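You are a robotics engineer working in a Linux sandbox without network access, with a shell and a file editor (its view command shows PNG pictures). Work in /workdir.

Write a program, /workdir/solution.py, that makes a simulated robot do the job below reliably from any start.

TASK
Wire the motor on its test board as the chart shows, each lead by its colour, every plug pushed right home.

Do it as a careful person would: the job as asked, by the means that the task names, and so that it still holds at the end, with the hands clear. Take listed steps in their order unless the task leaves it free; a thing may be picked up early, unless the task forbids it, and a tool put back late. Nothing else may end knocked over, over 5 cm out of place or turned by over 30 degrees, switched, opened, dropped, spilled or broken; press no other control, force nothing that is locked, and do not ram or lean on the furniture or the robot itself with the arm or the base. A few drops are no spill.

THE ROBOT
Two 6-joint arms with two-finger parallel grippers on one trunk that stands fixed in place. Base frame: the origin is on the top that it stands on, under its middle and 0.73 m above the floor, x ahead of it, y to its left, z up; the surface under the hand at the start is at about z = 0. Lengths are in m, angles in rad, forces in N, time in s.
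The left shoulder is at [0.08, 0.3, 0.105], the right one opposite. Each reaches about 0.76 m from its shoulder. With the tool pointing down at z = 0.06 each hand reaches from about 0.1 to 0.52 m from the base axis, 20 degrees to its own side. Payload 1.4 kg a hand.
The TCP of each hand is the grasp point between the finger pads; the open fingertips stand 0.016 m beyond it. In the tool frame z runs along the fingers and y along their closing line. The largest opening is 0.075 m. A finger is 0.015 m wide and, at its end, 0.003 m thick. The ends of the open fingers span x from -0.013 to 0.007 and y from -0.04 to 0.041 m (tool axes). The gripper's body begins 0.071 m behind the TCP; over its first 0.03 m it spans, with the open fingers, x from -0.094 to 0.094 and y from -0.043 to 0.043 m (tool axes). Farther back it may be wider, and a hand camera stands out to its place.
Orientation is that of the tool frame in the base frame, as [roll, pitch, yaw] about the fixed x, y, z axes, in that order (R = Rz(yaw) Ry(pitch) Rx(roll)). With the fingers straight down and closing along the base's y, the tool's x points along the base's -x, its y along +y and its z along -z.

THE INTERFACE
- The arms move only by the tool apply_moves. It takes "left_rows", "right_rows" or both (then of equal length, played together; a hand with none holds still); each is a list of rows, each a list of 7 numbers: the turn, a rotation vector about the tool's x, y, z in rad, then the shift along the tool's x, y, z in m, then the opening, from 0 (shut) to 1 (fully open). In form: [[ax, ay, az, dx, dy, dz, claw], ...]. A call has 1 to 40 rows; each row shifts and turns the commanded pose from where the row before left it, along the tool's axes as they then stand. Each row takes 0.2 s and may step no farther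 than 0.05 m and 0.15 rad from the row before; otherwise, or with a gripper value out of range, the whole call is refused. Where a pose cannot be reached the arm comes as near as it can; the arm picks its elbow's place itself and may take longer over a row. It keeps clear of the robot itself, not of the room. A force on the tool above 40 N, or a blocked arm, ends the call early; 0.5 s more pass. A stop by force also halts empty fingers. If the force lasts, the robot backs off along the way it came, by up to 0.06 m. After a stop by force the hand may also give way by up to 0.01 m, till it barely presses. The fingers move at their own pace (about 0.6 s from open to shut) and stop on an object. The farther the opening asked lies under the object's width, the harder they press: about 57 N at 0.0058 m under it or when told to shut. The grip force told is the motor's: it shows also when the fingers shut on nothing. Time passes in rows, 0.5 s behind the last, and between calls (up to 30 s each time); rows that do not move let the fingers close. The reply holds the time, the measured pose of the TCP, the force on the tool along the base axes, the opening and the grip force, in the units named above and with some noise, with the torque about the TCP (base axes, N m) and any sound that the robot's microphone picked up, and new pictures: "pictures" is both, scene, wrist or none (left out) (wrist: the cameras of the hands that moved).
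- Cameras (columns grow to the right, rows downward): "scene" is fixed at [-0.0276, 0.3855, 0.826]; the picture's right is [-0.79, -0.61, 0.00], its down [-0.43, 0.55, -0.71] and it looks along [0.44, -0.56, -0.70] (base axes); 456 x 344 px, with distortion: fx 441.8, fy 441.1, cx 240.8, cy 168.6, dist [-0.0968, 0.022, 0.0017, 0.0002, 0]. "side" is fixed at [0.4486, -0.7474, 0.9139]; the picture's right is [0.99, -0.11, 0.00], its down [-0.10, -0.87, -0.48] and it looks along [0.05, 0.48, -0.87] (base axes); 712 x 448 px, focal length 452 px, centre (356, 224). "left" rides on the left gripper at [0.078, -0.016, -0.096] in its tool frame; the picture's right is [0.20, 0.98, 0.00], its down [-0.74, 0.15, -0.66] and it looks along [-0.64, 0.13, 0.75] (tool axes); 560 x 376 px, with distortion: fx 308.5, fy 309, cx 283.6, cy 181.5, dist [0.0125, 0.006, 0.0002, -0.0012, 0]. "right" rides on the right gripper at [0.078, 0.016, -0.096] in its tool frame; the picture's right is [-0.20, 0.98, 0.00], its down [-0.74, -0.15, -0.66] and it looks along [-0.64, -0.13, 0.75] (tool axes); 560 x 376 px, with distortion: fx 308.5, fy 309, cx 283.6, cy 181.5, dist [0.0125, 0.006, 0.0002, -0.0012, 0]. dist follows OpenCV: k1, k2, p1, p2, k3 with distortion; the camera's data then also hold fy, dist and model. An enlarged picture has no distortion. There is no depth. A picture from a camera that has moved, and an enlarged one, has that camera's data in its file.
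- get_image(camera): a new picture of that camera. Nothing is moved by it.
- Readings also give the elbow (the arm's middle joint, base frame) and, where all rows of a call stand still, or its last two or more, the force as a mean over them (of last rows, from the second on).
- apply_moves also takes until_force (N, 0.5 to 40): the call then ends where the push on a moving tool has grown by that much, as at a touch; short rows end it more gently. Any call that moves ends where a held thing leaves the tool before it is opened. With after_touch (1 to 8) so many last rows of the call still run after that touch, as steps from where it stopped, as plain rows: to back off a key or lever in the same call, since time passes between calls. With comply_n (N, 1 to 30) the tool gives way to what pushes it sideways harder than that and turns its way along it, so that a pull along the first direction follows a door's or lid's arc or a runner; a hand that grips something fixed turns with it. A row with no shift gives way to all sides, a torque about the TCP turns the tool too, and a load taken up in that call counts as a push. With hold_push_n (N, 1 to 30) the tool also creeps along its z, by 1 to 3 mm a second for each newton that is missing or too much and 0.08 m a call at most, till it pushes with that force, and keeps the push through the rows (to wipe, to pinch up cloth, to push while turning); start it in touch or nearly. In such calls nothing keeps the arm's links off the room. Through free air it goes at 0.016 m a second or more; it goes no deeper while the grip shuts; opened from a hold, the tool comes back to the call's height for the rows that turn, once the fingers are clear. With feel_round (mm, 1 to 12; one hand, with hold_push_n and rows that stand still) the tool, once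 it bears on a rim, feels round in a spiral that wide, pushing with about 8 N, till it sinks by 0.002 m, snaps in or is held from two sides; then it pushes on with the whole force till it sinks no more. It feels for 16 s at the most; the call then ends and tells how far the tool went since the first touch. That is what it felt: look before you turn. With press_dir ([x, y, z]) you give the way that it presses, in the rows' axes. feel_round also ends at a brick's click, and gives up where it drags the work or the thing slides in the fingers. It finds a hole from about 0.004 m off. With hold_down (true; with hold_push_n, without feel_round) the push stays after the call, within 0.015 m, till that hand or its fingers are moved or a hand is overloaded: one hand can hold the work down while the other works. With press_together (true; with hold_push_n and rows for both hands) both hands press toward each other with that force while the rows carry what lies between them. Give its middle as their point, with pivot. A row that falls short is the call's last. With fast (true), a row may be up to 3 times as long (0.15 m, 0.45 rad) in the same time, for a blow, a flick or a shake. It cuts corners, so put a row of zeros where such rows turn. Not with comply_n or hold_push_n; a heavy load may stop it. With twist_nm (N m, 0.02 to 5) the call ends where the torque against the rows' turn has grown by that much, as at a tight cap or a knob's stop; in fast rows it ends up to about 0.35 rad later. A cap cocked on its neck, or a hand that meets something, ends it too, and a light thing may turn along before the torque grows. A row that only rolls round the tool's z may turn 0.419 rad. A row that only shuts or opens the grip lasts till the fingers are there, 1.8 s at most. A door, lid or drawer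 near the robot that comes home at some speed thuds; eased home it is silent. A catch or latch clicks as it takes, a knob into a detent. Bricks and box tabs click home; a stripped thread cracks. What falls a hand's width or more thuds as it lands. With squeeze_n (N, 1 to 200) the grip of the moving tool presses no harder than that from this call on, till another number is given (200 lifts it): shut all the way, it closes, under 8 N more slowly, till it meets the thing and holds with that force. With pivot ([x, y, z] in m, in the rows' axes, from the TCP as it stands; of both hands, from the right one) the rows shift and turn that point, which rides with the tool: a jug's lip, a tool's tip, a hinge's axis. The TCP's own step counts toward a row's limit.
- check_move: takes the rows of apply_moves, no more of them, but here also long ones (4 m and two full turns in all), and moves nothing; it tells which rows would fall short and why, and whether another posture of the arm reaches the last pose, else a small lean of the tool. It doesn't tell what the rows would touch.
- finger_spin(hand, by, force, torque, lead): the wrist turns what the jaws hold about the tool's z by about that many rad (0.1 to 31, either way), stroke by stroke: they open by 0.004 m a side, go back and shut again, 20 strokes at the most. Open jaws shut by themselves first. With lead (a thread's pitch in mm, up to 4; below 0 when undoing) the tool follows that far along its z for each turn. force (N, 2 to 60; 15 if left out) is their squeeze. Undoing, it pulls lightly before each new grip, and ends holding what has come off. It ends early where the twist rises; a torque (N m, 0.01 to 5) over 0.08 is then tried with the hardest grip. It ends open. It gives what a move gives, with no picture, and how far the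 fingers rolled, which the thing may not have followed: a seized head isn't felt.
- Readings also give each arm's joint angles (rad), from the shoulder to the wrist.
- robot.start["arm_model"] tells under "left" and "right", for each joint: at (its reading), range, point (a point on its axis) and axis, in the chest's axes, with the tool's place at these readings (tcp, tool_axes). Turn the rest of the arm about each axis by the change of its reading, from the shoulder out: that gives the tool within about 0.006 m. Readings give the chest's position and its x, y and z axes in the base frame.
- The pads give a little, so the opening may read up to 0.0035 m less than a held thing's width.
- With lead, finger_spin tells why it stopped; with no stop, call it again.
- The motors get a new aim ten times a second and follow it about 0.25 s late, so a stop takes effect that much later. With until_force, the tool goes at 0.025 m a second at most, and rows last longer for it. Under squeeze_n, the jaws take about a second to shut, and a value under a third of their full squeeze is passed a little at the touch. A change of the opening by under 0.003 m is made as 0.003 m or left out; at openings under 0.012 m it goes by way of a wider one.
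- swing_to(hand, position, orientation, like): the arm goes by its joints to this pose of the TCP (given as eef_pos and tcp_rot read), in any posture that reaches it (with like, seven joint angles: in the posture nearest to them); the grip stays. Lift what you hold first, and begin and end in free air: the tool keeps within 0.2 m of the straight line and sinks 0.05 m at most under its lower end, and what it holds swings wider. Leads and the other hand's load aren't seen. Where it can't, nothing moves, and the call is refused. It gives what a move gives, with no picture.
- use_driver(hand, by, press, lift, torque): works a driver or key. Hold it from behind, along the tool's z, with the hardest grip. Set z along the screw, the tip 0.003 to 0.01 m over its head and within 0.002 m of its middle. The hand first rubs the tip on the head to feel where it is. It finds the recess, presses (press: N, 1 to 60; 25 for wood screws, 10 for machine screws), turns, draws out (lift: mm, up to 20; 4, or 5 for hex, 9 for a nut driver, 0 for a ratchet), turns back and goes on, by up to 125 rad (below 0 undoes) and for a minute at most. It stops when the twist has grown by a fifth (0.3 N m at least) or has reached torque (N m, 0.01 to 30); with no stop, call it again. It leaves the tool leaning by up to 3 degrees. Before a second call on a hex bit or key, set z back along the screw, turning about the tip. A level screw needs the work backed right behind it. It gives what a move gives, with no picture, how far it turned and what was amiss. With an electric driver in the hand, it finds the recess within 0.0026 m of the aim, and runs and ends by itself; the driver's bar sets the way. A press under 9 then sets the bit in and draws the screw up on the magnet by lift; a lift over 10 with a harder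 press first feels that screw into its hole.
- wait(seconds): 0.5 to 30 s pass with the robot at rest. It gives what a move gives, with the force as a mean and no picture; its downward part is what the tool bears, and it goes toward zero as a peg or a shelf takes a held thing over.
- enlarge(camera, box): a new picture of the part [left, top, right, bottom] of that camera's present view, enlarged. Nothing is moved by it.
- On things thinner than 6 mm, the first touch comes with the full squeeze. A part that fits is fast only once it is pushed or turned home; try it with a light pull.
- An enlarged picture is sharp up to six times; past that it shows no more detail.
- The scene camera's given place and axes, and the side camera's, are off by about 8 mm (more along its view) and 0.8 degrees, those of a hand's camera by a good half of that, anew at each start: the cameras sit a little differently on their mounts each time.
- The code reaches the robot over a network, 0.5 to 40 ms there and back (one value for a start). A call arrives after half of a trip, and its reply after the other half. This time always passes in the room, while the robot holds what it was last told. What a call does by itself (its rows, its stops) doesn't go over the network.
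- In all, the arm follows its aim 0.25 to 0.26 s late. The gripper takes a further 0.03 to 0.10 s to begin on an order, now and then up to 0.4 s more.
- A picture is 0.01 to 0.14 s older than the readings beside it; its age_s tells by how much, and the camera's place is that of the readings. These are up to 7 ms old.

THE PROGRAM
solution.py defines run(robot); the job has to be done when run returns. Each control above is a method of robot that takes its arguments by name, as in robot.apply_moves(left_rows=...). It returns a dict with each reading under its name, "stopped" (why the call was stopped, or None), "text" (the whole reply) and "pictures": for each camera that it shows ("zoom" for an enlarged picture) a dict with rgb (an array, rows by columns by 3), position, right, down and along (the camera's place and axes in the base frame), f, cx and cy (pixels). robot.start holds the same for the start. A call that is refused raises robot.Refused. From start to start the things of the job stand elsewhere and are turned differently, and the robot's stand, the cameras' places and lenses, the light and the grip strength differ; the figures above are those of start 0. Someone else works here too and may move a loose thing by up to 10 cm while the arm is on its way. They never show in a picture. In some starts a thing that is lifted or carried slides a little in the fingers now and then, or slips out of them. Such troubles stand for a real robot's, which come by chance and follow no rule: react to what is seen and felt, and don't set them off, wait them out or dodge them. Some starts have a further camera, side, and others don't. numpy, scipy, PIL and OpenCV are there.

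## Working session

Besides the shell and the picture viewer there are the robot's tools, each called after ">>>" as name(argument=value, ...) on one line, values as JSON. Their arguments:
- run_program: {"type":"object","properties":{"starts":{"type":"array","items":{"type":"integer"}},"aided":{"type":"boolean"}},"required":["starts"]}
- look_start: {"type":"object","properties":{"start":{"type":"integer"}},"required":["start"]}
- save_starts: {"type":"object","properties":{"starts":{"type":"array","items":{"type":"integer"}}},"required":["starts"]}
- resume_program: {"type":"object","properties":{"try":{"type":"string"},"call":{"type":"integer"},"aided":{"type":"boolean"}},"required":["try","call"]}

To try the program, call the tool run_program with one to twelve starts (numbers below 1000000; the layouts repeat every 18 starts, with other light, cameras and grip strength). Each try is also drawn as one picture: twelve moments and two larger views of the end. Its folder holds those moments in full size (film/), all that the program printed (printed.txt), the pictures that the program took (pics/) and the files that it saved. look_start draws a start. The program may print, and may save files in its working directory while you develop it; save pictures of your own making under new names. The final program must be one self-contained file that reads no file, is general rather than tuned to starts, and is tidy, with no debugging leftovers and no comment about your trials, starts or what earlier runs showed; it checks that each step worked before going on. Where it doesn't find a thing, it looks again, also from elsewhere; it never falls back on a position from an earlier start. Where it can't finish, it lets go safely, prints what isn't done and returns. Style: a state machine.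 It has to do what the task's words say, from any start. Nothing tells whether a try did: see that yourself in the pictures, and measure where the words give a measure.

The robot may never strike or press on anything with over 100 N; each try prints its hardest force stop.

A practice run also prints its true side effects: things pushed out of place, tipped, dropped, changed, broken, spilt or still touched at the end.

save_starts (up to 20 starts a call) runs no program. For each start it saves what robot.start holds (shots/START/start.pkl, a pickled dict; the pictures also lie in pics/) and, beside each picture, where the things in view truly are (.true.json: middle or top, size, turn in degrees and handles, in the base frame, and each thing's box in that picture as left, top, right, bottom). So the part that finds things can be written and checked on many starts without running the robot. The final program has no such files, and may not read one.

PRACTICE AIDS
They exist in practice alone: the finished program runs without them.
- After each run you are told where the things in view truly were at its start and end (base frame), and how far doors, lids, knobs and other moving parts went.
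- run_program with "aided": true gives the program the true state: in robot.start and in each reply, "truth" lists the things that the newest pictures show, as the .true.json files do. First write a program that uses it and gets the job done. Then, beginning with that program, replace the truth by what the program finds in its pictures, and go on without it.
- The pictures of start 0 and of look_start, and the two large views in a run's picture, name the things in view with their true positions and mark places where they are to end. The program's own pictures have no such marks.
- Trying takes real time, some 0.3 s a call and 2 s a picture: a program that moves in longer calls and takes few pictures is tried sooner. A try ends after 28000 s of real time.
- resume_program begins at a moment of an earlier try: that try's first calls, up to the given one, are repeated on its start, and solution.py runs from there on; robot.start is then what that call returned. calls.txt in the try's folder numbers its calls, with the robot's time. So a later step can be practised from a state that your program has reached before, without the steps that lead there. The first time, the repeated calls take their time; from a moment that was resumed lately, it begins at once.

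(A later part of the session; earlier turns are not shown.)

```bash
cd /workdir; cat s/c_board.py s/d_room.py s/e_arm.py
```

```text
# --------------------------------------------------------------- the board
# Its own axes: x from the supply block to the capacitor's block, y from the sockets to the motor.
TOP, DISC = .05, .008
SOCKETS = dict(L=(-.1090, .0097), N=(-.1090, -.0354), PE=(-.1090, -.0805), U1=(-.0377, -.0354), U2=(-.0377, -.0805),
               E=(.0069, -.0805), Z1=(.0516, -.0354), Z2=(.0516, -.0805), C1=(.1258, -.0354), C2=(.1258, -.0805))
BLOCKS = [(-.1561, -.0863, -.1054, .0449), (-.0608, .0742, -.1054, .0047), (.0977, .1544, -.1054, .0047)]
PLATE, MAINS = (-.165, .165, -.115, .115), (-.146, -.097, .062, .102)
HOLES = np.array([(x, y, TOP) for x, y in SOCKETS.values()])


def inside(P, box, margin=0.):
    return (P[..., 0] > box[0] - margin) & (P[..., 0] < box[1] + margin) & (P[..., 1] > box[2] - margin) & (P[..., 1] < box[3] + margin)


def search_board(view, step=.004):
    """The board's rough pose from its white blocks, yellow box and dark plate, and how well they match."""
    G = grid(-.15, .95, -.8, .8, step, TOP)
    top = view.sample(view.pixels(G), cv2.GaussianBlur(view.rgb, (0, 0), .7))
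    bright = np.nan_to_num(top).min(-1)
    maps = [(likeness(top, 'white') * ramp(bright, 70, 130)).astype(np.float32), likeness(top, 'yellow'), likeness(top, 'wood')]
    T = grid(-.22, .2201, -.22, .2201, step, 0)
    best = (0, None)
    for yaw in rad(np.arange(0, 360, 4)):
        P = T @ rotv(UP * yaw)
        blocks = sum(inside(P, b) for b in BLOCKS) > 0
        rim = ~blocks & (sum(inside(P, b, .03) for b in BLOCKS) > 0)
        box, plate = inside(P, MAINS), inside(P, PLATE) & ~blocks
        masks = blocks / blocks.sum() - rim / rim.sum(), .4 * box / box.sum(), .6 * plate / plate.sum() - .6 * blocks / blocks.sum()
        score = sum(cv2.filter2D(m, -1, k.astype(np.float32), borderType=cv2.BORDER_CONSTANT) for m, k in zip(maps, masks))
        i = np.unravel_index(score.argmax(), score.shape)
        if score[i] > best[0]:
            best = (score[i], flat(*G[i][:2], yaw))
    return best


def find_discs(view, CB, step=.0015):
    """Socket discs (dark in blue on a white block) near the board as expected, in the board's plane."""
    G = grid(-.24, .24, -.2, .12, step, TOP)
    top = view.sample(view.project(ap(CB, G)))
    blue = np.nan_to_num(top[..., 2])
    K = grid(-.012, .0121, -.012, .0121, step, 0)
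    r, angle = np.hypot(K[..., 0], K[..., 1]), np.arctan2(K[..., 1], K[..., 0])

    def mean(mask):
        return cv2.filter2D(blue, -1, (mask / mask.sum()).astype(np.float32))

    sectors = [np.cos(angle - k * np.pi / 3) > .86 for k in range(6)]
    within = np.max([mean((r > .003) & (r < .0062) & s) for s in sectors], 0)
    around = np.sort([mean((r > .0095) & (r < .012) & s) for s in sectors], 0)[1]
    score = cv2.GaussianBlur((around - within) / (around + within + 20), (0, 0), 1.)
    peaks = (score == ndi.maximum_filter(score, 11)) & (score > .14)
    order = np.argsort(-score[peaks])[:16]
    return G[peaks][order], cv2.blur(likeness(top, 'yellow'), (7, 7))[peaks][order] > .3


def match_discs(view, CB, slack):
    """Correct the board's pose before the camera by the discs seen; `slack` is how far off it may be."""
    found, yellow = find_discs(view, CB)
    seen, holes = found[:, :2] @ [1, 1j], HOLES[:, :2] @ [1, 1j]
    alike = np.array([name in ('PE', 'E') for name in SOCKETS])[:, None] == yellow
    pairs, best = np.argwhere(alike), (2.2, None)
    for n, (a, i) in enumerate(pairs):
        for b, j in pairs[n + 1:]:
            if a == b or i == j or abs(seen[i] - holes[a]) > 1.5 * slack:
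                continue
            turn = (seen[j] - seen[i]) / (holes[b] - holes[a])
            if abs(turn - 1) > 4 * slack:
                continue
            miss = np.where(alike, np.abs((seen[i] + turn * (holes - holes[a]))[:, None] - seen), 1)
            score = np.clip(1 - (miss.min(1) / .012) ** 2, 0, 1).sum() - .5 * (abs(seen[i] - holes[a]) / slack) ** 2
            if score > best[0]:
                best = (score, miss)
    if best[1] is None:
        return None
    used = best[1].min(1) < .012
    rays = unit(ap(CB, found[best[1].argmin(1)[used]]))

    def misses(x):
        P = ap(twist(x) @ CB, HOLES[used])
        return np.r_[np.cross(rays, P).ravel() / .001, x / (slack * np.array([.4, .4, .4, 1.6, 1.6, 1.6]))]

    return twist(least_squares(misses, np.zeros(6), loss='soft_l1', x_scale=.01).x) @ CB


def board_edges():
    """Points on the rims of discs and blocks, their normals toward the white side, and their socket or -1."""
    rows = []
    for k, hole in enumerate(HOLES):
        rows += [(hole + DISC * heading(a), heading(a), k) for a in np.arange(20) * np.pi / 10]
    for x0, x1, y0, y1 in BLOCKS:
        corners = np.array([(x0, y0, TOP), (x1, y0, TOP), (x1, y1, TOP), (x0, y1, TOP)]) - .0009 * UP
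        for p, q in zip(corners, np.roll(corners, -1, 0)):
            count = int(np.linalg.norm(q - p) / .008)
            rows += [(p + (q - p) * (i + .5) / count, np.cross(UP, unit(q - p)), -1) for i in range(count)]
    return [np.array(column) for column in zip(*rows)]


EDGE, EDGE_NORMAL, EDGE_SOCKET = board_edges()


def steepest(profiles, places, width):
    """Where each profile rises most steeply, and its values on both sides of that place."""
    step, count = places[1] - places[0], len(places)
    w = max(1, int(round(width / step)))
    slope = ndi.gaussian_filter1d(profiles, .6 * w, axis=1, order=1)
    i, n = slope[:, w + 1:-w - 1].argmax(1) + w + 1, np.arange(len(profiles))
    a, b, c = slope[n, i - 1], slope[n, i], slope[n, i + 1]
    where = places[i] + step * np.clip(.5 * (a - c) / np.minimum(a - 2 * b + c, -1e-6), -1, 1)
    return where, profiles[n, np.maximum(i - 2 * w, 0)], profiles[n, np.minimum(i + 2 * w, count - 1)]


def trace_edges(view, CB, reach):
    """How far each rim point lies off along its normal in the picture, and whether it is seen."""
    places = np.linspace(-reach - .0012, reach + .0012, 41)
    blue = view.sample(view.project(ap(CB, EDGE[:, None] + EDGE_NORMAL[:, None] * places[:, None])))[..., 2]
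    seen = np.isfinite(blue).all(1)
    off, dark, light = steepest(np.nan_to_num(blue), places, .0008)
    contrast = (light - dark) / (light + dark + 10)
    seen &= contrast > np.where(EDGE_SOCKET >= 0, .2, .08)
    if seen.any():
        seen &= light > .5 * np.percentile(light[seen], 70)
    return off, seen


def fit_edges(view, CB, spread, reaches=(.004, .003, .002, .0015)):
    """Refine the board's pose before the camera; returns it, its covariance, and how much of each disc's rim agrees."""
    prior, firm = CB, np.diag(1 / (spread * np.array([1, 1, 1, 4, 4, 4])) ** 2)
    for reach in reaches:
        off, seen = trace_edges(view, CB, reach)
        rays = ap(CB, EDGE + EDGE_NORMAL * off[:, None])[seen]
        for _ in range(5):
            P = ap(CB, EDGE[seen])
            planes = unit(np.cross(rays, np.cross(UP, EDGE_NORMAL[seen]) @ CB[:3, :3].T))
            miss, J = (P * planes).sum(1), np.c_[planes, np.cross(P, planes)]
            noise = np.maximum(.6 * P[:, 2] / view.f[0], .0002)
            weight = np.where(EDGE_SOCKET[seen] >= 0, 1, .3) / noise ** 2 / (1 + (miss / (noise * reach / .001)) ** 2) ** 2
            moved = CB @ inv(prior)
            pull = firm @ np.r_[moved[:3, 3], logr(moved[:3, :3])]
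            covariance = np.linalg.inv(J.T @ (J * weight[:, None]) + firm)
            CB = twist(-covariance @ (J.T @ (weight * miss) + pull)) @ CB
    agreeing = EDGE_SOCKET[seen][np.abs(miss) < 1.5 * noise]
    return CB, covariance, np.bincount(agreeing[agreeing >= 0], minlength=len(HOLES)) / 20


# ---------------------------------------------------------------- the room
CHART_SIZE, CHART_LEAN = (.42, .3), rad(30)
CHART_FACE = twist([0, 0, .005, np.pi / 2 - CHART_LEAN, 0, 0])
FINGER = np.array([(.002, .002, .012, .004), (-.004, .004, -.002, .008), (-.003, .008, -.022, .011), (-.024, .006, -.025, .008),
                   (-.008, .014, -.05, .015), (-.045, .01, -.045, .012), (-.075, .012, -.06, .015)])
PALM = np.array([(x, y, -.088, .02) for x in (-.075, -.045, -.01) for y in (-.025, .025)] +
                [(-.044, 0, -.125, .035), (-.044, 0, -.17, .035), (.035, 0, -.125, .012), (.06, 0, -.11, .014)])


def solid(T, box, top, bottom=0., rounding=0.):
    """An upright box in the frame T, with its sides swollen by `rounding`."""
    low, high = np.array([box[0], box[2], bottom]), np.array([box[1], box[3], top])
    return np.r_[inv(T @ frame(p=(low + high) / 2))[:3].ravel(), (high - low) / 2, rounding]


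def post(T, at, radius, top):
    return solid(T, (at[0], at[0], at[1], at[1]), top, rounding=radius)


def board_solids(B):
    return [solid(B, PLATE, .018), solid(B, MAINS, .047), solid(B, (-.048, .06, .03, .11), .097), solid(B, (-.072, -.04, .065, .075), .062),
            post(B, (.125, .067), .017, .087)] + [solid(B, block, TOP) for block in BLOCKS]


def chart_solids(C):
    half = CHART_SIZE[0] / 2
    return [solid(C @ CHART_FACE, (-half, half, 0, CHART_SIZE[1]), 0, -.01), solid(C, (-half, half, 0, .195), .008),
            solid(C, (-half + .03, half - .03, .08, .195), .14)]


def distances(solids, P):
    """From each point to the nearest solid."""
    M = solids[:, :12].reshape(-1, 3, 4)
    d = np.maximum(np.abs(M[:, :, :3] @ P.T + M[:, :, 3:]) - solids[:, 12:15, None], 0)
    return np.hypot(np.maximum(np.hypot(d[:, 0], d[:, 1]) - solids[:, 15:], 0), d[:, 2]).min(0)


def fingers(gap):
    """Balls (place and radius) that stand for the two fingers, tip first."""
    one = FINGER + [0, gap / 2, 0, 0]
    return np.stack([one, one * [1, -1, 1, 1]], 1).reshape(-1, 4)


# ----------------------------------------------------------------- the arm
class Trouble(Exception):
    """A step did not work out."""


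FULL_GAP, FINGERTIP = .075, np.array([.0055, .0018, .016])
MASSES = np.array([1.1, .7, .45, .37, .9])
SAG = np.array([0, .0035, .002, .007, .02, 0])
FRICTION = np.array([[-.004, -.018, -.014, -.011, -.013, -.011], [.005, .012, .01, .013, .013, .013]])
JERKINESS = np.array([.0012, .004, .003, .0025, .002, .002])
SUBSETS = np.array([[k >> j & 1 for j in range(6)] for k in range(1, 64)], bool)


def weight_torques(q):
    T, P, axes = chain(np.zeros(3), q)
    centres = np.array([(P[1] + P[2]) / 2, .3 * P[2] + .7 * P[3], (P[3] + P[4]) / 2, P[4], ap(T, [-.04, 0, -.11])])
    borne = np.triu(np.ones((6, 5)), -1) * MASSES * 9.8
    levers = borne @ centres - borne.sum(1)[:, None] * P
    return axes[:, 1] * levers[:, 0] - axes[:, 0] * levers[:, 1]


class Arm:
    """One arm. Its q and T are the true ones as far as calibration knows them; `read` and `aim` are the motors'."""

    def __init__(self, robot, hand):
        self.robot, self.hand = robot, hand
        self.base = np.array([.06, .3 if hand == 'left' else -.3, 0.])
        self.offset, self.sag, self.lag, self.spring = np.zeros(6), SAG, FRICTION.copy(), np.zeros(6)
        self.note(robot.start)
        self.lens = View(robot.start['pictures'][hand])
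        self.given_mount = inv(self.read_pose) @ self.lens.T
        self.mount, self.aim, self.gap, self.load = self.given_mount, None, self.span, np.zeros((0, 4))

    def note(self, reply):
        self.reply = reply
        self.read_pose = frame(Rot.from_euler('xyz', reply[self.hand + '_tcp_rot']).as_matrix(), reply[self.hand + '_eef_pos'])
        self.read = solve(self.base, self.read_pose)[0]
        self.span, self.squeeze = reply[self.hand + '_finger_gap'], reply[self.hand + '_gripper_force']

    def error(self, q):
        return self.offset + self.sag * weight_torques(q)

    @property
    def q(self):
        return self.read + self.error(self.read + self.offset)

    @property
    def T(self):
        return self.pose(self.q)

    def pose(self, q):
        return chain(self.base, q)[0]

    def reach(self, T, margin=.04):
        """Joint angles for a tool pose, or None."""
        q = solve(self.base, T)[0]
        motors = q - self.error(q) if q[2] > ELBOW_STRAIGHT else q + 9
        return q if min((motors - Q_LOW).min(), (Q_HIGH - motors).min()) > margin else None

    def lean(self, T, point=np.zeros(3)):
        """Joint angles that bring a point of the tool where T has it, leaning outward as little as need be."""
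        at = ap(T, point)
        for tilt in rad(np.arange(0, 70, 3)):
            R = rotv(heading(bearing(at - self.base) - np.pi / 2) * tilt) @ T[:3, :3]
            q = self.reach(frame(R, at - R @ point))
            if q is not None:
                return q
        return None

    def look(self, at=None, width=.09):
        """A picture of the hand's camera, enlarged round the point `at` of the tool if one is given."""
        if at is None:
            view = View(self.robot.get_image(camera=self.hand)['pictures'][self.hand])
        else:
            P = ap(inv(self.mount), at)
            half = self.lens.size / self.lens.size[0] * self.lens.f[0] * width / P[2] / 2
            half *= min(1, (self.lens.size / half).min() / 2)
            middle = np.clip(self.lens.project(P), half, self.lens.size - half)
            view = View(self.robot.enlarge(camera=self.hand, box=np.r_[middle - half, middle + half].astype(int).tolist())['pictures']['zoom'])
        view.T = self.T @ self.mount
        balls = np.r_[fingers(self.span), PALM[:6]]
        balls[:, :3] = ap(inv(self.mount), balls[:, :3])
        view.hide([balls[:-6:2], balls[1:-6:2], balls[-6:]])
        return view

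    # ---- motion
    def anchor(self):
        """Make the commanded pose the one that the arm has now."""
        self.aim, self.spring = self.read.copy(), np.zeros(6)
        self.note(self.robot.swing_to(hand=self.hand, position=self.read_pose[:3, 3].tolist(),
                                      orientation=Rot.from_matrix(self.read_pose[:3, :3]).as_euler('xyz').tolist()))

    def send(self, aims, pace=1., rest=2, **options):
        """Command the motors through these joint angles."""
        if self.aim is None:
            self.anchor()
        rows, claw = [], float(np.clip(self.gap / FULL_GAP, 0, 1))
        for aim in np.clip(np.reshape(aims, (-1, 6)), Q_LOW + .002, Q_HIGH - .002):
            count = 1
            while True:
                poses = [self.pose(q) for q in np.linspace(self.aim, aim, count + 1)]
                steps = np.array([[*logr(d[:3, :3]), *d[:3, 3], claw] for d in (inv(a) @ b for a, b in zip(poses, poses[1:]))])
                excess = max(np.linalg.norm(steps[:, :3], axis=1).max() / .12, np.linalg.norm(steps[:, 3:6], axis=1).max() / .035) / pace
                if excess <= 1:
                    break
                count = max(count + 1, int(count * excess))
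            rows, self.aim = rows + steps.tolist(), aim
        rows += [[0.] * 6 + [claw]] * rest
        heard = ''
        for i in range(0, len(rows), 40):
            try:
                self.note(self.robot.apply_moves(**{self.hand + '_rows': rows[i:i + 40]}, **options))
            except self.robot.Refused as why:
                self.aim = None
                raise Trouble(f'a move was refused: {why}')
            heard += self.reply['text']
            if self.reply['stopped']:
                self.aim = None
                raise Trouble(f'a move was stopped: {self.reply["stopped"]}')
        return heard

    def follow(self, way, push=None, point=np.zeros(3), **options):
        """Go through joint angles, with each motor's aim ahead by as much as its friction holds it back.

        `push` gives for each of them a force that the arm's springs are to put on `point` of the tool."""
        if self.aim is None:
            self.anchor()
        start = at = self.read
        aims, lead, sense = [], self.aim - at - self.spring, np.zeros(6)
        lead = np.clip(lead, self.lag[0] - .015, self.lag[1] + .015)
        for q, force in zip(way, np.broadcast_to(np.zeros(3) if push is None else push, (len(way), 3))):
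            step = q - self.error(q) - at
            sense = np.where(np.abs(step) > .001, np.sign(step), sense)
            ahead = np.where(sense > 0, self.lag[1], np.where(sense < 0, self.lag[0], lead))
            ahead = np.where((np.abs(step) < .015) & (sense * lead > sense * ahead), lead, ahead)
            aims += [at + ahead + self.spring] * bool(np.abs(ahead - lead).max() > .01)
            T, places, axes = chain(self.base, q)
            self.spring = np.cross(axes, ap(T, point) - places) @ force / STIFFNESS
            at, lead = at + step, ahead
            aims.append(at + lead + self.spring)
        heard = self.send(aims, **options)
        if push is None:
            behind = np.clip(self.aim - self.read, FRICTION - .012, FRICTION + .012)
            self.lag += .3 * (behind - self.lag) * [sense < 0, sense > 0] * (np.abs(self.read - start) > .01)
        return heard

    def miss(self, T, point, lever):
        now = self.T
        return np.r_[ap(T, point) - ap(now, point), lever * logr(T[:3, :3] @ now[:3, :3].T)]

    def settle(self, T, point, within=.001, lever=.04, upright=1., tries=8):
        """Bring a point of the tool where T has it, by those joints that can be trusted with the step."""
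        weights = np.array([1, 1, upright, 1, 1, 1])
        for _ in range(tries):
            miss = weights * self.miss(T, point, lever)
            if np.linalg.norm(miss) < within:
                break
            now, places, axes = chain(self.base, self.q)
            J = weights[:, None] * np.r_[np.cross(axes, ap(now, point) - places).T, lever * axes.T]
            steps = np.linalg.pinv(J * SUBSETS[:, None], 1e-3) @ miss
            risk = ((steps @ J.T - miss) ** 2).sum(1) + SUBSETS @ (JERKINESS ** 2 * (J ** 2).sum(0))
            self.follow([self.q + steps[risk.argmin()]], rest=1)
        return np.linalg.norm(weights * self.miss(T, point, lever))

    def line(self, T, point=np.zeros(3), step=.015):
        """Joint angles along the straight way of a point of the tool to the pose T."""
        now = self.T
        a, b, turn = ap(now, point), ap(T, point), logr(T[:3, :3] @ now[:3, :3].T)
        way = []
        for t in np.linspace(0, 1, 2 + int(np.linalg.norm(b - a) / step + np.linalg.norm(turn) / .2))[1:]:
            R = rotv(t * turn) @ now[:3, :3]
            way.append(self.lean(frame(R, a + t * (b - a) - R @ point), point))
        if any(q is None for q in way):
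            raise Trouble('a straight way is out of reach')
        return way

    def grip(self, gap, force=200):
        self.gap = gap
        self.send([], rest=5, squeeze_n=force)

    # ---- keeping clear
    def balls(self, q, gap):
        """Balls that stand for fingers, load, hand and links, and how many of them ride with the tool."""
        T, P, axes = chain(self.base, q)
        tool = np.r_[fingers(gap), self.load, PALM, [(.087, self.mount[1, 3], -.106, .018)]]
        elbow = P[2] + rotv(axes[2] * (q[1] + q[2])) @ UP * FORE[1]
        links = np.r_[[P[4] + .07 * axes[4], P[4], P[3]], np.linspace(P[3], elbow, 5)[1:], np.linspace(P[2], P[1], 4)[:2]]
        return np.r_[np.c_[ap(T, tool[:, :3]), tool[:, 3]], np.c_[links, np.full(len(links), .042)]], len(tool)

    def room(self, q, solids, gap=None, floor=0.):
        """The least clearance of the arm from the solids, the table and its own base. Fingertips may come down to `floor`."""
        balls, count = self.balls(q, max(self.gap, self.span) if gap is None else gap)
        P, radius = balls[:, :3], balls[:, 3]
        above = P[:, 2] - np.where(np.arange(len(P)) < 8, floor, 0)
        hand = P[:count] - self.base
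        own = np.hypot(np.maximum(np.hypot(hand[:, 0], hand[:, 1]) - .07, 0), np.maximum(hand[:, 2] - .17, 0))
        return min((np.minimum(distances(solids, P), above) - radius).min(), (own - radius[:count]).min())

    def route(self, goal, solids, margin=.015, floor=.01):
        """A short way to the joint angles `goal` that keeps clear of the solids."""
        ends = [self.q, goal]
        least = [self.room(q, solids, floor=floor) - .003 for q in ends]
        spots = [self.pose(q)[:3, 3] for q in ends]

        def clear(a, b):
            for t in np.random.default_rng(0).permutation(np.linspace(0, 1, 3 + int(np.abs(b - a).max() / .035))):
                q = a + t * (b - a)
                at = self.pose(q)[:3, 3]
                need = min(margin, *(room + .15 * np.linalg.norm(at - spot) for room, spot in zip(least, spots)))
                if self.room(q, solids, floor=floor) < need:
                    return False
            return True

        def length(way):
            marks = np.array([ap(self.pose(q), [(0, 0, 0), (.08, 0, -.1), (-.04, 0, -.2)]) for q in way])
            return np.linalg.norm(np.diff(marks, axis=0), axis=2).sum()

        if clear(*ends):
            return [goal]
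        exits = []
        for q in ends:
            T = self.pose(q)
            home = unit((self.base - T[:3, 3]) * [1, 1, 0])
            stops = [self.lean(shifted(T, d * way)) for d in (.03, .07, .12, .18) for way in (UP, -T[:3, 2], UP + home)]
            exits.append([[]] + [[s] for s in stops if s is not None and clear(q, s)])
        folded = [[[(ends[0][0] + goal[0]) / 2, -.4, .35, 1.1, 0, (ends[0][5] + goal[5]) / 2]],
                  [[ends[0][0], -.4, .35, 1.1, 0, ends[0][5]], [goal[0], -.4, .35, 1.1, 0, goal[5]]]]
        ways = [np.array([ends[0], *a, *middle, *b, goal]) for a in exits[0] for b in exits[1] for middle in [[]] + folded]
        for way in sorted(ways, key=length):
            if all(clear(a, b) for a, b in zip(way, way[1:])):
                return list(way[1:])
        raise Trouble('no clear way')
```

```bash
cd /workdir; cat s/f_calib.py s/g_plugs.py
```

```text
# ------------------------------------------------------------- calibration
def find_fingertips(views, mount, gap):
    """Pixels of the two fingertips: they stay dark in all views while the background changes. None if unclear."""
    bright = cv2.GaussianBlur(np.percentile([view.whole.max(-1) for view in views], 85, axis=0), (0, 0), .7)
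    tips = []
    for side in (-1, 1):
        ends = (FINGERTIP + [(0, gap / 2, 0), (-.005, gap / 2 + .004, -.03)]) * [1, side, 1]
        (u, v), (_, low) = views[0].project(ap(inv(mount), ends)).astype(int)
        corner = np.maximum([u - 35, v - 28], 0)
        patch = bright[corner[1]:low + 6, corner[0]:u + 35]
        dark, light = np.percentile(patch[-12:], 15), np.median(patch[:6])
        labels = ndi.label(patch < min((dark + light) / 2, 1.5 * dark + 15))[0]
        if light < 1.5 * dark or not labels[-1].any():
            return None
        rows, columns = np.nonzero(labels == np.bincount(labels[-1][labels[-1] > 0]).argmax())
        if rows.min() < 2:
            return None
        tips.append(corner + [columns[rows <= rows.min() + 2].mean(), rows.min() - .5])
    return np.array(tips)


def calibrate(arm, sights, B, firmness):
    """Fit the joints' offsets, the links' sag, the camera's seat and the board's pose to the sights of the board."""
    views = [view for _, view, _, _ in sights]
    tips = find_fingertips(views, arm.given_mount, FULL_GAP) if len(sights) > 4 else None
    spread = np.r_[[.05] * 6, .0003, .003, .003, .006, .015, .01, [.004] * 3, [.009] * 3, firmness, firmness, 3 * firmness]
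    jitter = np.diag(np.array([.0006] * 3 + [.002] * 3) ** 2)
    whiten = [np.linalg.inv(np.linalg.cholesky(4 * covariance + jitter)) for _, _, _, covariance in sights]

    def misses(x):
        arm.offset, arm.sag, arm.mount = x[:6], SAG + x[6:12], arm.given_mount @ twist(x[12:18])
        out = []
        for (read, _, CB, _), W in zip(sights, whiten):
            D = inv(arm.pose(read + arm.error(read + arm.offset)) @ arm.mount) @ B @ flat(*x[18:]) @ inv(CB)
            out.append(W @ np.r_[D[:3, 3], logr(D[:3, :3])])
        if tips is not None:
            ends = (FINGERTIP + [0, FULL_GAP / 2, 0]) * [(1, -1, 1), (1, 1, 1)]
            out.append((views[0].project(ap(inv(arm.mount), ends)) - tips).ravel() / .8)
        out = np.concatenate(out)
        return np.r_[out / (1 + (out / 4) ** 2) ** .25, x / spread]

    x = least_squares(misses, np.zeros(21), x_scale=spread, ftol=1e-4).x
    return B @ flat(*x[18:]), np.sqrt(np.mean(misses(x)[:6 * len(sights)] ** 2)), tips is not None


# --------------------------------------------------------------- the chart
COLOURS = ('brown', 'blue', 'green', 'red', 'white')
DOTS = np.c_[1.231 * HOLES[:, 0], .207 + 1.05 * HOLES[:, 1], np.zeros(len(HOLES))]


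def chart_marks():
    """Points of the chart's face by what is printed there: dots, the legend's patches and bare paper."""
    ring = np.array([heading(a) for a in rad([-135, -45])])
    patches = [(u + du, .055, 0) for u in (-.16, -.08, 0, .08) for du in (-.033, .033)]
    paper = [(u, v, 0) for u in (-.203, .206) for v in (.02, .09, .15, .22)] + [(u, .077, 0) for u in np.arange(-.18, .19, .06)]
    return DOTS, np.array(patches), np.r_[paper, (DOTS[:, None] + .016 * ring).reshape(-1, 3)]


def search_chart(views, B):
    """The pose of the chart, which stands behind the board, and how well it matches."""
    maps = []
    for view in views:
        rgb = cv2.GaussianBlur(view.rgb, (0, 0), .8)
        level = np.nanpercentile(rgb.min(-1), 95)
        vivid = np.ptp(np.log(rgb + 8), axis=-1)
        paper = ramp(rgb.min(-1) / level, .45, .7) * ramp(vivid, .35, .2)
        near_paper = cv2.blur(np.nan_to_num(paper), (25, 25)) > .25
        maps.append([ramp(rgb.max(-1) / level, .6, .35) * near_paper, ramp(vivid, .35, .6) * near_paper, paper])
    best = np.array([0, .17, 0])
    for steps, counts in (((.008, .008, .04), (16, 10, 8)), ((.002, .002, .008), (5, 5, 5))):
        guesses = best + (np.indices(2 * np.array(counts) + 1).reshape(3, -1).T - counts) * steps
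        cos, sin = np.cos(guesses[:, 2:]), np.sin(guesses[:, 2:])
        score = 0
        for k, marks in enumerate(chart_marks()):
            x, y, z = ap(CHART_FACE, marks).T
            P = ap(B, np.stack([guesses[:, :1] + cos * x - sin * y, guesses[:, 1:2] + sin * x + cos * y, 0 * cos + z], -1))
            values = np.array([view.sample(view.pixels(P), m[k].astype(np.float32)) for view, m in zip(views, maps)])
            score = score + (np.nansum(values, 0) / (np.isfinite(values).sum(0) + .1)).mean(1) / 3
        best = guesses[score.argmax()]
    return score.max(), B @ flat(*best)


def read_chart(views, C):
    """For each colour the two sockets that its line joins on the chart; None if that is not plain to see."""
    around = np.array([(r * heading(a) + s * heading(a + np.pi / 2)) for a in np.arange(4) * np.pi / 2
                       for s in np.linspace(-.005, .005, 9) for r in (.012, .015, .018)])
    P = ap(C @ CHART_FACE, DOTS[:, None] + around)
    evidence = np.zeros((len(DOTS), 4))
    for view in views:
        rgb = view.sample(view.pixels(P))
        lines = [likeness(rgb, colour).reshape(len(DOTS), -1, 3).mean(2).max(1) for colour in COLOURS[:4]]
        evidence = np.maximum(evidence, np.transpose(lines))
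    wiring, left = {}, list(SOCKETS)
    for k, colour in enumerate(COLOURS[:4]):
        order = np.argsort(-evidence[:, k])
        wiring[colour] = [list(SOCKETS)[i] for i in order[:2]]
        if evidence[order[1], k] < evidence[order[2], k] + .25 or not set(wiring[colour]) <= set(left):
            return None
        left = [name for name in left if name not in wiring[colour]]
    return {**wiring, 'white': left}


# --------------------------------------------------------------- the plugs
# The plug's side, from the pin's tip to the cable: how far back, and the radius there.
PROFILE = np.array([(0, 1), (2.5, 1.9), (16.8, 1.9), (16.8, 5.5), (17.3, 6), (44.7, 6), (46.8, 4.5), (46.8, 3.8), (54.8, 2.6)]) / 1000
PIN_RADIUS, BODY_RADIUS, MIDDLE = .002, .006, .0315


def spots(along, across):
    return np.array([(a, b) for a in along for b in across], np.float32)


# A lying plug from above, in mm from its body's middle toward the pin: (seen as gold, points, weight).
PLUG_PATTERN = [(False, spots([-12, -8, -4, 0, 4, 8, 12], [-4, 0, 4]), 1.), (False, spots([-18, -21, -25, -29], [0]), .4),
                (True, spots([20, 23, 26], [0]), .5), (False, spots([18, 20], [-4.5, 4.5]), -.6),
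                (False, spots([-20, -24], [-5.5, 5.5]), -.4), (False, spots([-10, -3, 4, 11], [-8.5, 8.5]), -.6)]


class Plug:
    """A plug by its pin's tip and its direction toward that tip."""

    def __init__(self, tip, axis, score=0.):
        self.tip, self.axis, self.score = np.asarray(tip, float), unit(axis), score

    def at(self, back):
        return self.tip - np.multiply.outer(back, self.axis)

    def moved(self, T):
        return Plug(ap(T, self.tip), T[:3, :3] @ self.axis, self.score)


def find_lying(view, colour, centre, reach, height=BODY_RADIUS):
    """Plugs of a colour that lie level at a height, within `reach` of `centre`; the best match first."""
    G = grid(centre[0] - reach, centre[0] + reach, centre[1] - reach, centre[1] + reach, .001, height)
    top = view.sample(view.pixels(G))
    maps = likeness(top, colour), likeness(top, 'gold')
    depth = cv2.distanceTransform((cv2.GaussianBlur(maps[0], (0, 0), 1) > .5).astype(np.uint8), cv2.DIST_L2, 3)
    rows, columns = np.nonzero((depth >= 3.5) & (depth < 14) & (depth > ndi.maximum_filter(depth, 5) - 1.5))
    rows, columns = rows[::1 + len(rows) // 6000], columns[::1 + len(rows) // 6000]
    if not len(rows):
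        return []
    x, y = np.float32([columns, rows])[..., None]
    angles = rad(np.arange(0, 360, 5))
    scores = np.transpose([sum(weight * cv2.remap(maps[gold], x + p[:, 0] * c - p[:, 1] * s, y + p[:, 0] * s + p[:, 1] * c, cv2.INTER_LINEAR).mean(1)
                               for gold, p, weight in PLUG_PATTERN) for c, s in np.float32([np.cos(angles), np.sin(angles)]).T])
    best, plugs = scores.max(1), []
    for i in np.argsort(-best):
        if best[i] < .8 or len(plugs) == 4:
            break
        middle, axis = G[rows[i], columns[i]], heading(angles[scores[i].argmax()])
        if all(np.linalg.norm(middle - plug.at(np.linspace(0, .07, 15)), axis=1).min() > .009 for plug in plugs):
            plugs.append(Plug(middle + MIDDLE * axis, axis, best[i]))
    return plugs


def plug_points(tip, axis, marks):
    """Points of plugs seen from the origin. A mark is: back from the tip, across the view, toward the camera, toward the tip's outline."""
    across = unit(np.cross(axis, tip))[..., None, :]
    tip, axis = tip[..., None, :], axis[..., None, :]
    middle = tip - marks[:, :1] * axis
    away = np.sign((middle * axis).sum(-1, keepdims=True))
    return middle + marks[:, 1:2] * across + (marks[:, 2:3] + away * marks[:, 3:]) * np.cross(axis, across)


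def plug_edges(profile=PROFILE):
    """Marks on the plug's outline and ridges, each with a second one a little way along its edge."""
    tip, nose, root, front, shoulder, taper, rear, cone, end = profile
    pairs = []
    for a, b, count in ((nose, root, 5), (shoulder, taper, 14), (cone, end, 4)):
        pairs += [[(*(a + (t + dt) * (b - a)) * [1, side], 0, 0) for dt in (0, .02)] for t in np.linspace(.12, .85, count) for side in (-1, 1)]
    for (s, r), angles in ((front, (35, 45, 55, 62, 118, 125, 135, 145)), (tip, (60, 75, 90, 105, 120))):
        pairs += [[(s, r * np.cos(a), 0, r * np.sin(a)) for a in rad([b, b + 3])] for b in angles]
    for (s, r), angles in ((taper, range(45, 136, 15)), (rear, range(45, 136, 15)), (end, (65, 90, 115))):
        pairs += [[(s, r * np.cos(a), r * np.sin(a), 0) for a in rad([b, b + 3])] for b in angles]
    return np.swapaxes(pairs, 0, 1)


def match_plugs(view, colour, guesses):
    """How well the colours of a picture bear out each of many plugs, given in the camera's axes."""
    maps = [cv2.GaussianBlur(likeness(view.whole, name), (0, 0), 2) for name in (colour, 'gold')]
    parts = [(0, spots([20, 23, 26, 32], [-4.5, 0, 4.5]), 1.), (0, spots([20, 23, 26], [-7.5, 7.5]), -.5), (0, spots([11], [-4.5, 4.5]), -.4),
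             (1, spots([2, 5, 8], [0]), .5), (1, spots([-3], [0]), -.3)]
    return sum(weight * np.nan_to_num(view.sample(view.project(plug_points(guesses.tip, guesses.axis, np.c_[p, 0 * p] / 1000)), maps[k])).mean(1)
               for k, p, weight in parts)


def trace_plug(view, images, plug, marks, reach):
    """Near each mark the edge that the images share: its pixel, its normal and how distinct it is."""
    uv, beside = (view.project(plug_points(plug.tip, plug.axis, m)) for m in marks)
    normal = unit(beside - uv) @ [[0, 1], [-1, 0]]
    offsets = np.arange(-reach - 2, reach + 2, .5)
    slopes = [np.nan_to_num(np.linalg.norm(np.gradient(view.sample(uv[:, None] + normal[:, None] * offsets[:, None], image), axis=1), axis=2))
              for image in images]
    slope = np.sum(slopes, 0)
    shared = np.sqrt(np.minimum(slopes, .3)).mean(0) * (1 - .4 * (offsets / reach) ** 2) * (slope == ndi.maximum_filter1d(slope, 5, axis=1))
    near = shared[:, 3:-3].argmax(1)[:, None] + np.arange(7)
    mass = np.take_along_axis(slope, near, 1) ** 3 + 1e-12
    return uv + normal * ((mass * offsets[near]).sum(1) / mass.sum(1))[:, None], normal, ramp(shared.max(1), .15, .35)


def slide_plug(view, images, plug, marks):
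    """The plug moved along its axis to where the images show the most of its edges."""
    tips = plug.at(np.arange(-.006, .006, .0002))
    uv, beside = (view.project(plug_points(tips, plug.axis + 0 * tips, m)) for m in marks)
    step = 1.5 * unit(beside - uv) @ [[0, 1], [-1, 0]]
    slopes = [np.linalg.norm(view.sample(uv + step, image) - view.sample(uv - step, image), axis=2) for image in images]
    return Plug(tips[np.sqrt(np.minimum(np.nan_to_num(slopes), 1.5)).mean((0, 2)).argmax()], plug.axis)


def fit_plug(view, images, plug, marks, penalty):
    """Fit a plug, in the camera's axes, to the edges of the images. Its score is the share of the marks that agree."""
    for k, reach in enumerate(view.f[0] / np.linalg.norm(plug.tip) * np.array([.003, .002, .0013, .0008, .0005])):
        if k == 1:
            plug = slide_plug(view, images, plug, marks)
        found, normal, weight = trace_plug(view, images, plug, marks, reach)

        def misses(x):
            guess = Plug(plug.tip + x[:3], plug.axis + x[3:])
            off = ((view.project(plug_points(guess.tip, guess.axis, marks[0])) - found) * normal).sum(1) / (.13 * reach)
            return np.r_[weight * np.sign(off) * np.sqrt(np.log1p(off ** 2)), penalty(guess), x[3:] @ plug.axis / .01]

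        fit = least_squares(misses, np.zeros(6), x_scale=[.001] * 3 + [.02] * 3, method='lm', ftol=1e-3)
        plug = Plug(plug.tip + fit.x[:3], plug.axis + fit.x[3:])
    off = ((view.project(plug_points(plug.tip, plug.axis, marks[0])) - found) * normal).sum(1)
    plug.score = np.mean(weight / (1 + (off / .6) ** 2)) - .01 * np.sum(np.square(penalty(plug)))
    return plug


GRIP_POINT = np.array([-.003, 0, .01])


def grip_angle(plug):
    """How far a held plug is turned from the fingers' line toward the camera."""
    return np.arctan2(plug.axis[0], plug.axis[2])


def find_held(views, mount, colour, angle, slack):
    """The plug between the fingers, in the tool's axes, from views of one and the same part of the camera's picture."""
    images = [np.sqrt(cv2.GaussianBlur(view.whole, (0, 0), .7) + 4) for view in views]
    ahead, y, off = np.reshape(np.meshgrid(np.arange(.026, .05, .001), np.linspace(-.002, .002, 7), np.linspace(-.004, .004, 3)), (3, -1, 1))

    def penalty(plug):
        plug = plug.moved(mount)
        return [plug.at(.035)[1] / .0015, plug.axis[1] / .025, np.cross(plug.tip - GRIP_POINT, plug.axis)[1] / .005, (grip_angle(plug) - angle) / slack]

    fits = []
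    for a in angle + np.linspace(-slack, slack, 1 + int(slack / .07)):
        axis = np.array([np.sin(a), 0, np.cos(a)])
        guesses = Plug(GRIP_POINT + ahead * axis + y * [0, 1, 0] + off * np.cross(axis, [0, 1, 0]), axis + 0 * y)
        guesses = Plug(ap(inv(mount), guesses.tip), guesses.axis @ mount[:3, :3])
        scores = np.mean([match_plugs(view, colour, guesses) for view in views], 0) - .05 * (off[:, 0] / .004) ** 2
        rough, marks = Plug(guesses.tip[scores.argmax()], guesses.axis[0]), plug_edges()
        P = ap(mount, plug_points(rough.tip, rough.axis, marks[0]))
        covered = (np.abs(marks[0, :, 1]) > .0052) & (P[:, 2] < FINGERTIP[2] + .005) & (P[:, 0] < .012)
        fits.append(fit_plug(views[0], images, rough, marks[:, ~covered], penalty).moved(mount))
        fits[-1].score *= ramp(scores.max(), .3, .6)
    return max(fits, key=lambda plug: plug.score)
```

```bash
cd /workdir; cat w/mk.sh w/dev.py w/xbase.py w/x4.py w/lib.py w/last.sh
```

```text
#!/bin/bash
cd /workdir; cat s/*.py w/dev.py "$@" > solution.py


# ======================= DEV ONLY
import pickle,time
np.set_printoptions(precision=4,suppress=True,linewidth=190)
LOG=open('log.txt','w');REC=[]
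def P(*a): print(*a,file=LOG,flush=True)
def save(): pickle.dump(REC,open('log.pkl','wb'))
def slim(v):
    import copy
    v=copy.copy(v);d=dict(v.__dict__);d['mask']=np.isnan(v.rgb[...,0]);d['whole']=v.whole.astype('u1');del d['rgb'];return d
def zoom(robot,cam,pt,half,p):
    v=np.array(pt)-p['position'];z=v@p['along']
    u,w=p['cx']+p['f']*(v@p['right'])/z,p['cy']+p['f']*(v@p['down'])/z;h=p['f']*half/z
    H,W=p['rgb'].shape[:2];a=H/W;u=np.clip(u,h,W-h);w=np.clip(w,h*a,H-h*a)
    return robot.enlarge(camera=cam,box=[int(u-h),int(w-h*a),int(u+h),int(w+h*a)])
def aim_camera(arm,target,side,tilt,distance,up=(-.4,0,.92)):
    R=attitude(side,tilt);return frame(R,target-distance*(R@unit(up))-R@arm.mount[:3,3])
def tru(r,name): return [t for t in r.get('truth',[]) if t['name']==name]
class X:
  def solids(s,other=None,C=True):
    other=other or s.o
    return np.array([post(np.eye(4),(.02,0),.045,1.)]+board_solids(s.B)+([solid(s.B,(-.28,.28,.125,.45),.28)] if s.C is None else chart_solids(s.C))+[solid(frame(p=b[:3]),(-b[3],b[3],-b[3],b[3]),b[3],-b[3]) for b in other.balls(other.q,.075)[0][-9:]]+[post(np.eye(4),other.base,.07,.17)]+[post(s.B,SOCKETS[k],.006,.095) for k in s.seated])
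  def __init__(s,robot):
    s.robot=robot;arms=[Arm(robot,h) for h in('left','right')];s.C=None;s.seated=[]
    score,s.B=search_board(View(robot.start['pictures']['scene']));B=s.B
    s.w,s.o=w,o=sorted(arms,key=lambda a:np.linalg.norm(a.base-B[:3,3]))
    if ap(inv(B),o.T[:3,3])[0]>0:
        q=np.array([o.q[0],-.55,.35,1.,0,0]);o.follow(o.route(q,s.solids(w)));q[0]=np.sign(o.base[1])*.6;o.follow([q])
    rng=np.random.default_rng(0);sights=[];views=[];B0=B
    for n in range(10):
        S=s.solids();cands=[]
        for _ in range(400):
            side=bearing(w.base-B[:3,3])+rng.uniform(-1.7,1.7)
            T=aim_camera(w,ap(B,[rng.uniform(-.1,.12),rng.uniform(-.1,-.03),TOP]),side,rng.uniform(0,.7),rng.uniform(.19,.42) if n>1 else rng.uniform(.28,.42))
            q=w.reach(T,.1)
            if q is not None and w.room(q,S,floor=.08)>(.03 if n<2 else .02):cands.append(q)
        q=max(cands,key=lambda q:min([np.linalg.norm((q-x[0])*[2,1,1,1,2,1]) for x in sights]+[9])-.5*np.linalg.norm(q-w.q))
        w.follow(w.route(q,S,.03 if n<2 else .015,.06),rest=4);v=w.look();views.append((w.read,v))
        CB=match_discs(v,inv(v.T)@B,.06 if len(sights)<3 else .025)
        if CB is None:P('  nomatch');continue
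        CB,cov,rims=fit_edges(v,CB,.01)
        if (rims>.6).sum()<3:P('  few',rims);continue
        D=v.T@CB@inv(B);sights.append((w.read,v,CB,cov));B,rms,tips=calibrate(w,sights,B0,.015);s.B=B
        P('  pred',len(cands),(ap(D,B[:3,3])-B[:3,3])*1000,deg(logr(D[:3,:3])),round(rms,2),tips)
    P('off',deg(w.offset),'sag',w.sag*1000,'mount',(inv(w.given_mount)@w.mount)[:3,3],'B',B[:2,3],deg(bearing(B[:,0])))
    for r,v in views:v.T=w.pose(r+w.error(r+w.offset))@w.mount
    vs=[v for _,v in views];score,s.C=search_chart(vs,B);P('chart',score,ap(s.C,[0,.0965,0]),deg(bearing(s.C[:,0])),read_chart(vs,s.C))
    REC.append(dict(tag='cal',views=[slim(v) for v in vs],B=B,C=s.C,hand=w.hand,offset=w.offset,sag=w.sag,mount=w.mount,given=w.given_mount))
  def shot(s,tag,**k):
    w=s.w;v=w.look();z=w.look(np.array([.012,0,.022]),.1);REC.append(dict(tag=tag,v=slim(v),z=slim(z),mount=w.mount,T=w.T,span=w.span,B=s.B,truth=s.robot.get_image(camera='scene').get('truth'),**k));return v
  def pick(s,colour,near):
    w=s.w;S=s.solids();plug=near;G=np.array([0,0,.010])
    for h in(.07,.025):
        best=None
        for tilt in rad(np.arange(0,31,3)):
            R=attitude(bearing(plug.axis),tilt);T=frame(R,plug.at(.036)-R@[.004,0,.010]);q=w.reach(T)
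            if q is not None and w.room(q,S,.03,-.01)>.002:break
        else:raise Trouble('no grasp')
        w.gap=.03;q=w.lean(shifted(T,UP*h));w.follow(w.route(q,S) if h>.05 else w.line(shifted(T,UP*h)),rest=3)
        v=w.look();c=find_lying(v,colour,plug.at(MIDDLE),.12);plug=min(c,key=lambda p:np.linalg.norm(p.tip-plug.tip));P('lying',deg(tilt),plug.at(.0275),deg(bearing(plug.axis)),plug.score)
    R=attitude(bearing(plug.axis),tilt);T=frame(R,plug.at(.036)-R@[.004,0,.010])
    P('settle',w.settle(shifted(T,UP*.012),G,.002,upright=.5))
    w.follow(w.line(shifted(T,-UP*.002),step=.005),push=[0,0,-2.],pace=.3);P('down',w.miss(T,G,57)*[1000,1000,1000,1,1,1],w.reply[w.hand+'_contact_force'])
    w.grip(0);held=plug.moved(inv(w.T));P('gap',w.span,w.squeeze,w.miss(T,G,57)*[1000,1000,1000,1,1,1],held.tip,held.axis)
    w.follow(w.line(shifted(w.T,UP*.05)),pace=.5);s.shot('picked',colour=colour,held=(held.tip,held.axis))
    a=np.arctan2(held.axis[0],held.axis[2]);return Plug(held.tip*[1,0,1],[np.sin(a),0,np.cos(a)])
  def pivot(s,held,colour,Y=.014):
    w=s.w;S=s.solids();B=s.B;n=-B[:3,0];a0=np.arctan2(held.axis[0],held.axis[2]);G=np.array([.004,0,.010]);L=(held.tip-G)@held.axis-PIN_RADIUS
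    corner=ap(B,[.165+PIN_RADIUS,Y,PIN_RADIUS])
    def at(theta,tilt,lift=0,back=0):
        R=attitude(bearing(n),tilt);return frame(R,corner+L*(UP*np.cos(theta)-n*np.sin(theta))+UP*lift-n*back-R@G)
    th0=rad(78);t0=max(a0-th0,0);th0=a0-t0
    w.follow(w.route(w.lean(at(th0,t0,.03,.012)),S),pace=.7);w.follow(w.line(at(th0,t0,.003,.008)),pace=.5);P('pre',w.settle(at(th0,t0,.003,.008),held.tip,.002),deg(t0),w.room(w.q,S))
    w.follow(w.line(at(th0,t0,.001,0),step=.004),push=2*n,point=held.tip,pace=.3);P('wall',w.miss(at(th0,t0),G,57)*[1000,1000,1000,1,1,1]);s.shot('wall',colour=colour)
    w.grip(0,3);P('light',w.span,w.squeeze)
    ths=np.linspace(th0,rad(12),13)[1:];ts=np.linspace(t0,rad(5),13)[1:]
    for k in range(0,12,4):
        way=[w.lean(at(a,b),G) for a,b in zip(ths[k:k+4],ts[k:k+4])]
        w.follow(way,push=[2.5*n-1.*UP*np.cos(a) for a in ths[k:k+4]],point=G,pace=.3);P('arc',w.miss(at(ths[k+3],ts[k+3]),G,57)*[1000,1000,1000,1,1,1],w.span,w.squeeze);s.shot('arc',colour=colour)
    w.grip(0);w.follow(w.line(shifted(w.T,UP*.04-n*.03)),pace=.5);P('gap',w.span);s.shot('pivoted',colour=colour)
    a=rad(20);d=np.array([np.sin(a),0,np.cos(a)]);return Plug(G+d*(L+.002),d)
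  def hover(s,held,colour,name):
    w=s.w;S=s.solids();hole=ap(s.B,[*SOCKETS[name],TOP]);a=np.arctan2(held.axis[0],held.axis[2])
    R=attitude(bearing(w.base-hole),a);T=frame(R,hole+UP*.015-R@held.tip)
    w.follow(w.route(w.lean(shifted(T,UP*.04)),S,floor=.04),pace=.7);w.follow(w.line(T),pace=.5,rest=3);s.shot('hover',colour=colour,name=name)
def run(robot):
  try:
    x=X(robot);w=x.w;k=0
    for colour,name,sq in(('white','C2',1),('red','C1',2)):
        t=min(tru(robot.get_image(camera='scene'),colour+' plug'),key=lambda t:np.linalg.norm(np.array(t['centre'])-w.base));P(t['centre'])
        p=Plug(np.array(t['centre'])-.0275*x.B[:3,0],-x.B[:3,0]);held=x.pick(colour,p)
        w.follow(w.line(shifted(w.T,-UP*.02)))
        s=x;B=s.B;n=-B[:3,0];a0=np.arctan2(held.axis[0],held.axis[2]);G=np.array([.004,0,.010]);L=(held.tip-G)@held.axis-PIN_RADIUS;S=s.solids()
        corner=ap(B,[.165+PIN_RADIUS,.014,PIN_RADIUS])
        def at(theta,tilt,lift=0,back=0):
            R=attitude(bearing(n),tilt);return frame(R,corner+L*(UP*np.cos(theta)-n*np.sin(theta))+UP*lift-n*back-R@G)
        th0=rad(78);t0=max(a0-th0,0);th0=a0-t0
        w.follow(w.route(w.lean(at(th0,t0,.03,.012)),S),pace=.7);w.follow(w.line(at(th0,t0,.003,.008)),pace=.5);P('pre',w.settle(at(th0,t0,.003,.008),held.tip,.002),deg(t0),w.room(w.q,S))
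        w.follow(w.line(at(th0,t0,.001,0),step=.004),push=2*n,point=held.tip,pace=.3)
        w.grip(0,sq);P('light',w.span,w.squeeze)
        ths=np.linspace(th0,rad(12),13)[1:];ts=np.linspace(t0,rad(5),13)[1:]
        w.follow([w.lean(at(a,b),G) for a,b in zip(ths,ts)],push=[2.5*n-1.*UP*np.cos(a) for a in ths],point=G,pace=.3)
        for F in(2.5,4,5.5,7):
            w.follow([w.lean(at(ths[-1],ts[-1]),G)],push=F*n,point=G,pace=.3);P('arc',F,w.miss(at(ths[-1],ts[-1]),G,57)*[1000,1000,1000,1,1,1],w.span,w.squeeze,w.reply[w.hand+'_contact_force'])
            zoom(robot,'side' if 0 else 'scene',corner+UP*.03,.06,robot.start['pictures']['scene'])
        w.grip(0);w.follow(w.line(shifted(w.T,UP*.04-n*.03)),pace=.5);P('gap',w.span);s.shot('pivoted',colour=colour)
        u,v=w.lens.project(ap(inv(w.mount),[.008,0,.022])).astype(int).tolist()
        for box in([u-45,v-75,u+45,v+75],[u-46,v-70,u+46,v-8],[u-46,v+8,u+46,v+70]):
            r=robot.enlarge(camera=w.hand,box=box)['pictures']['zoom'];P(r['rgb'].shape,r['f']);REC.append(dict(tag='big',z=slim(View(r)),mount=w.mount,colour=colour))
        R=attitude(bearing(w.base-p.tip),.2);w.follow(w.route(w.lean(frame(R,p.at(.06)+UP*.05)),x.solids(),floor=.03));w.grip(.04);w.follow(w.line(shifted(w.T,UP*.06)))
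  except Trouble as e:P('TROUBLE',e)
  finally:save()
import glob,pickle,json,sys,os,time
sys.path.insert(0,'/workdir/w')
for f in sorted(glob.glob('/workdir/s/*.py')):exec(compile(open(f).read(),f,'exec'))
from mont import tile
np.set_printoptions(precision=4,suppress=True,linewidth=170)
def truth(s,name):
    out=[]
    for f in glob.glob(f'/workdir/shots/{s}/pics/*.true.json'):
        for t in json.load(open(f))['things']:
            if t['name']==name and all(t['centre']!=o['centre'] for o in out):out.append(t)
    return out
def bgr(v): return np.ascontiguousarray(np.clip(np.nan_to_num(v.rgb if hasattr(v,'rgb') else v),0,255)[...,::-1].astype('u1'))
def dots(im,uv,c,r=1):
    for u in np.reshape(uv,(-1,2)):
        if np.abs(u).max()<3000:cv2.circle(im,tuple((u*16).astype(int)),r*16,c,-1,cv2.LINE_AA,4)
def show(ims,cols,s=1,name='/workdir/w/a.png'):
    cv2.imwrite(name,tile([cv2.resize(i,None,fx=s,fy=s,interpolation=cv2.INTER_AREA if s<1 else cv2.INTER_CUBIC) for i in ims],cols))
def fat(d):
    v=View.__new__(View);v.__dict__.update(d);v.whole=d['whole'].astype('f4');v.rgb=np.where(d['mask'][...,None],np.float32(np.nan),v.whole);return v
def last(): return sorted(glob.glob('/workdir/runs/*'))[-1]
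def load(d=None): return pickle.load(open((d or last())+'/log.pkl','rb'))
def label(im,t): cv2.putText(im,str(t),(4,18),0,.6,(0,255,255),2);return im
#!/bin/bash
# last.sh cols scale [n]
cd /workdir; D=$(ls -d runs/* | tail -1); echo $D; cut -c1-250 $D/log.txt; tail -n 5 $D/printed.txt | cut -c1-300; rm -f w/a.png; python3 w/t.py w/a.png $1 $2 $(ls $D/pics/*.png | grep -v /000_ | tail -${3:-100})
```

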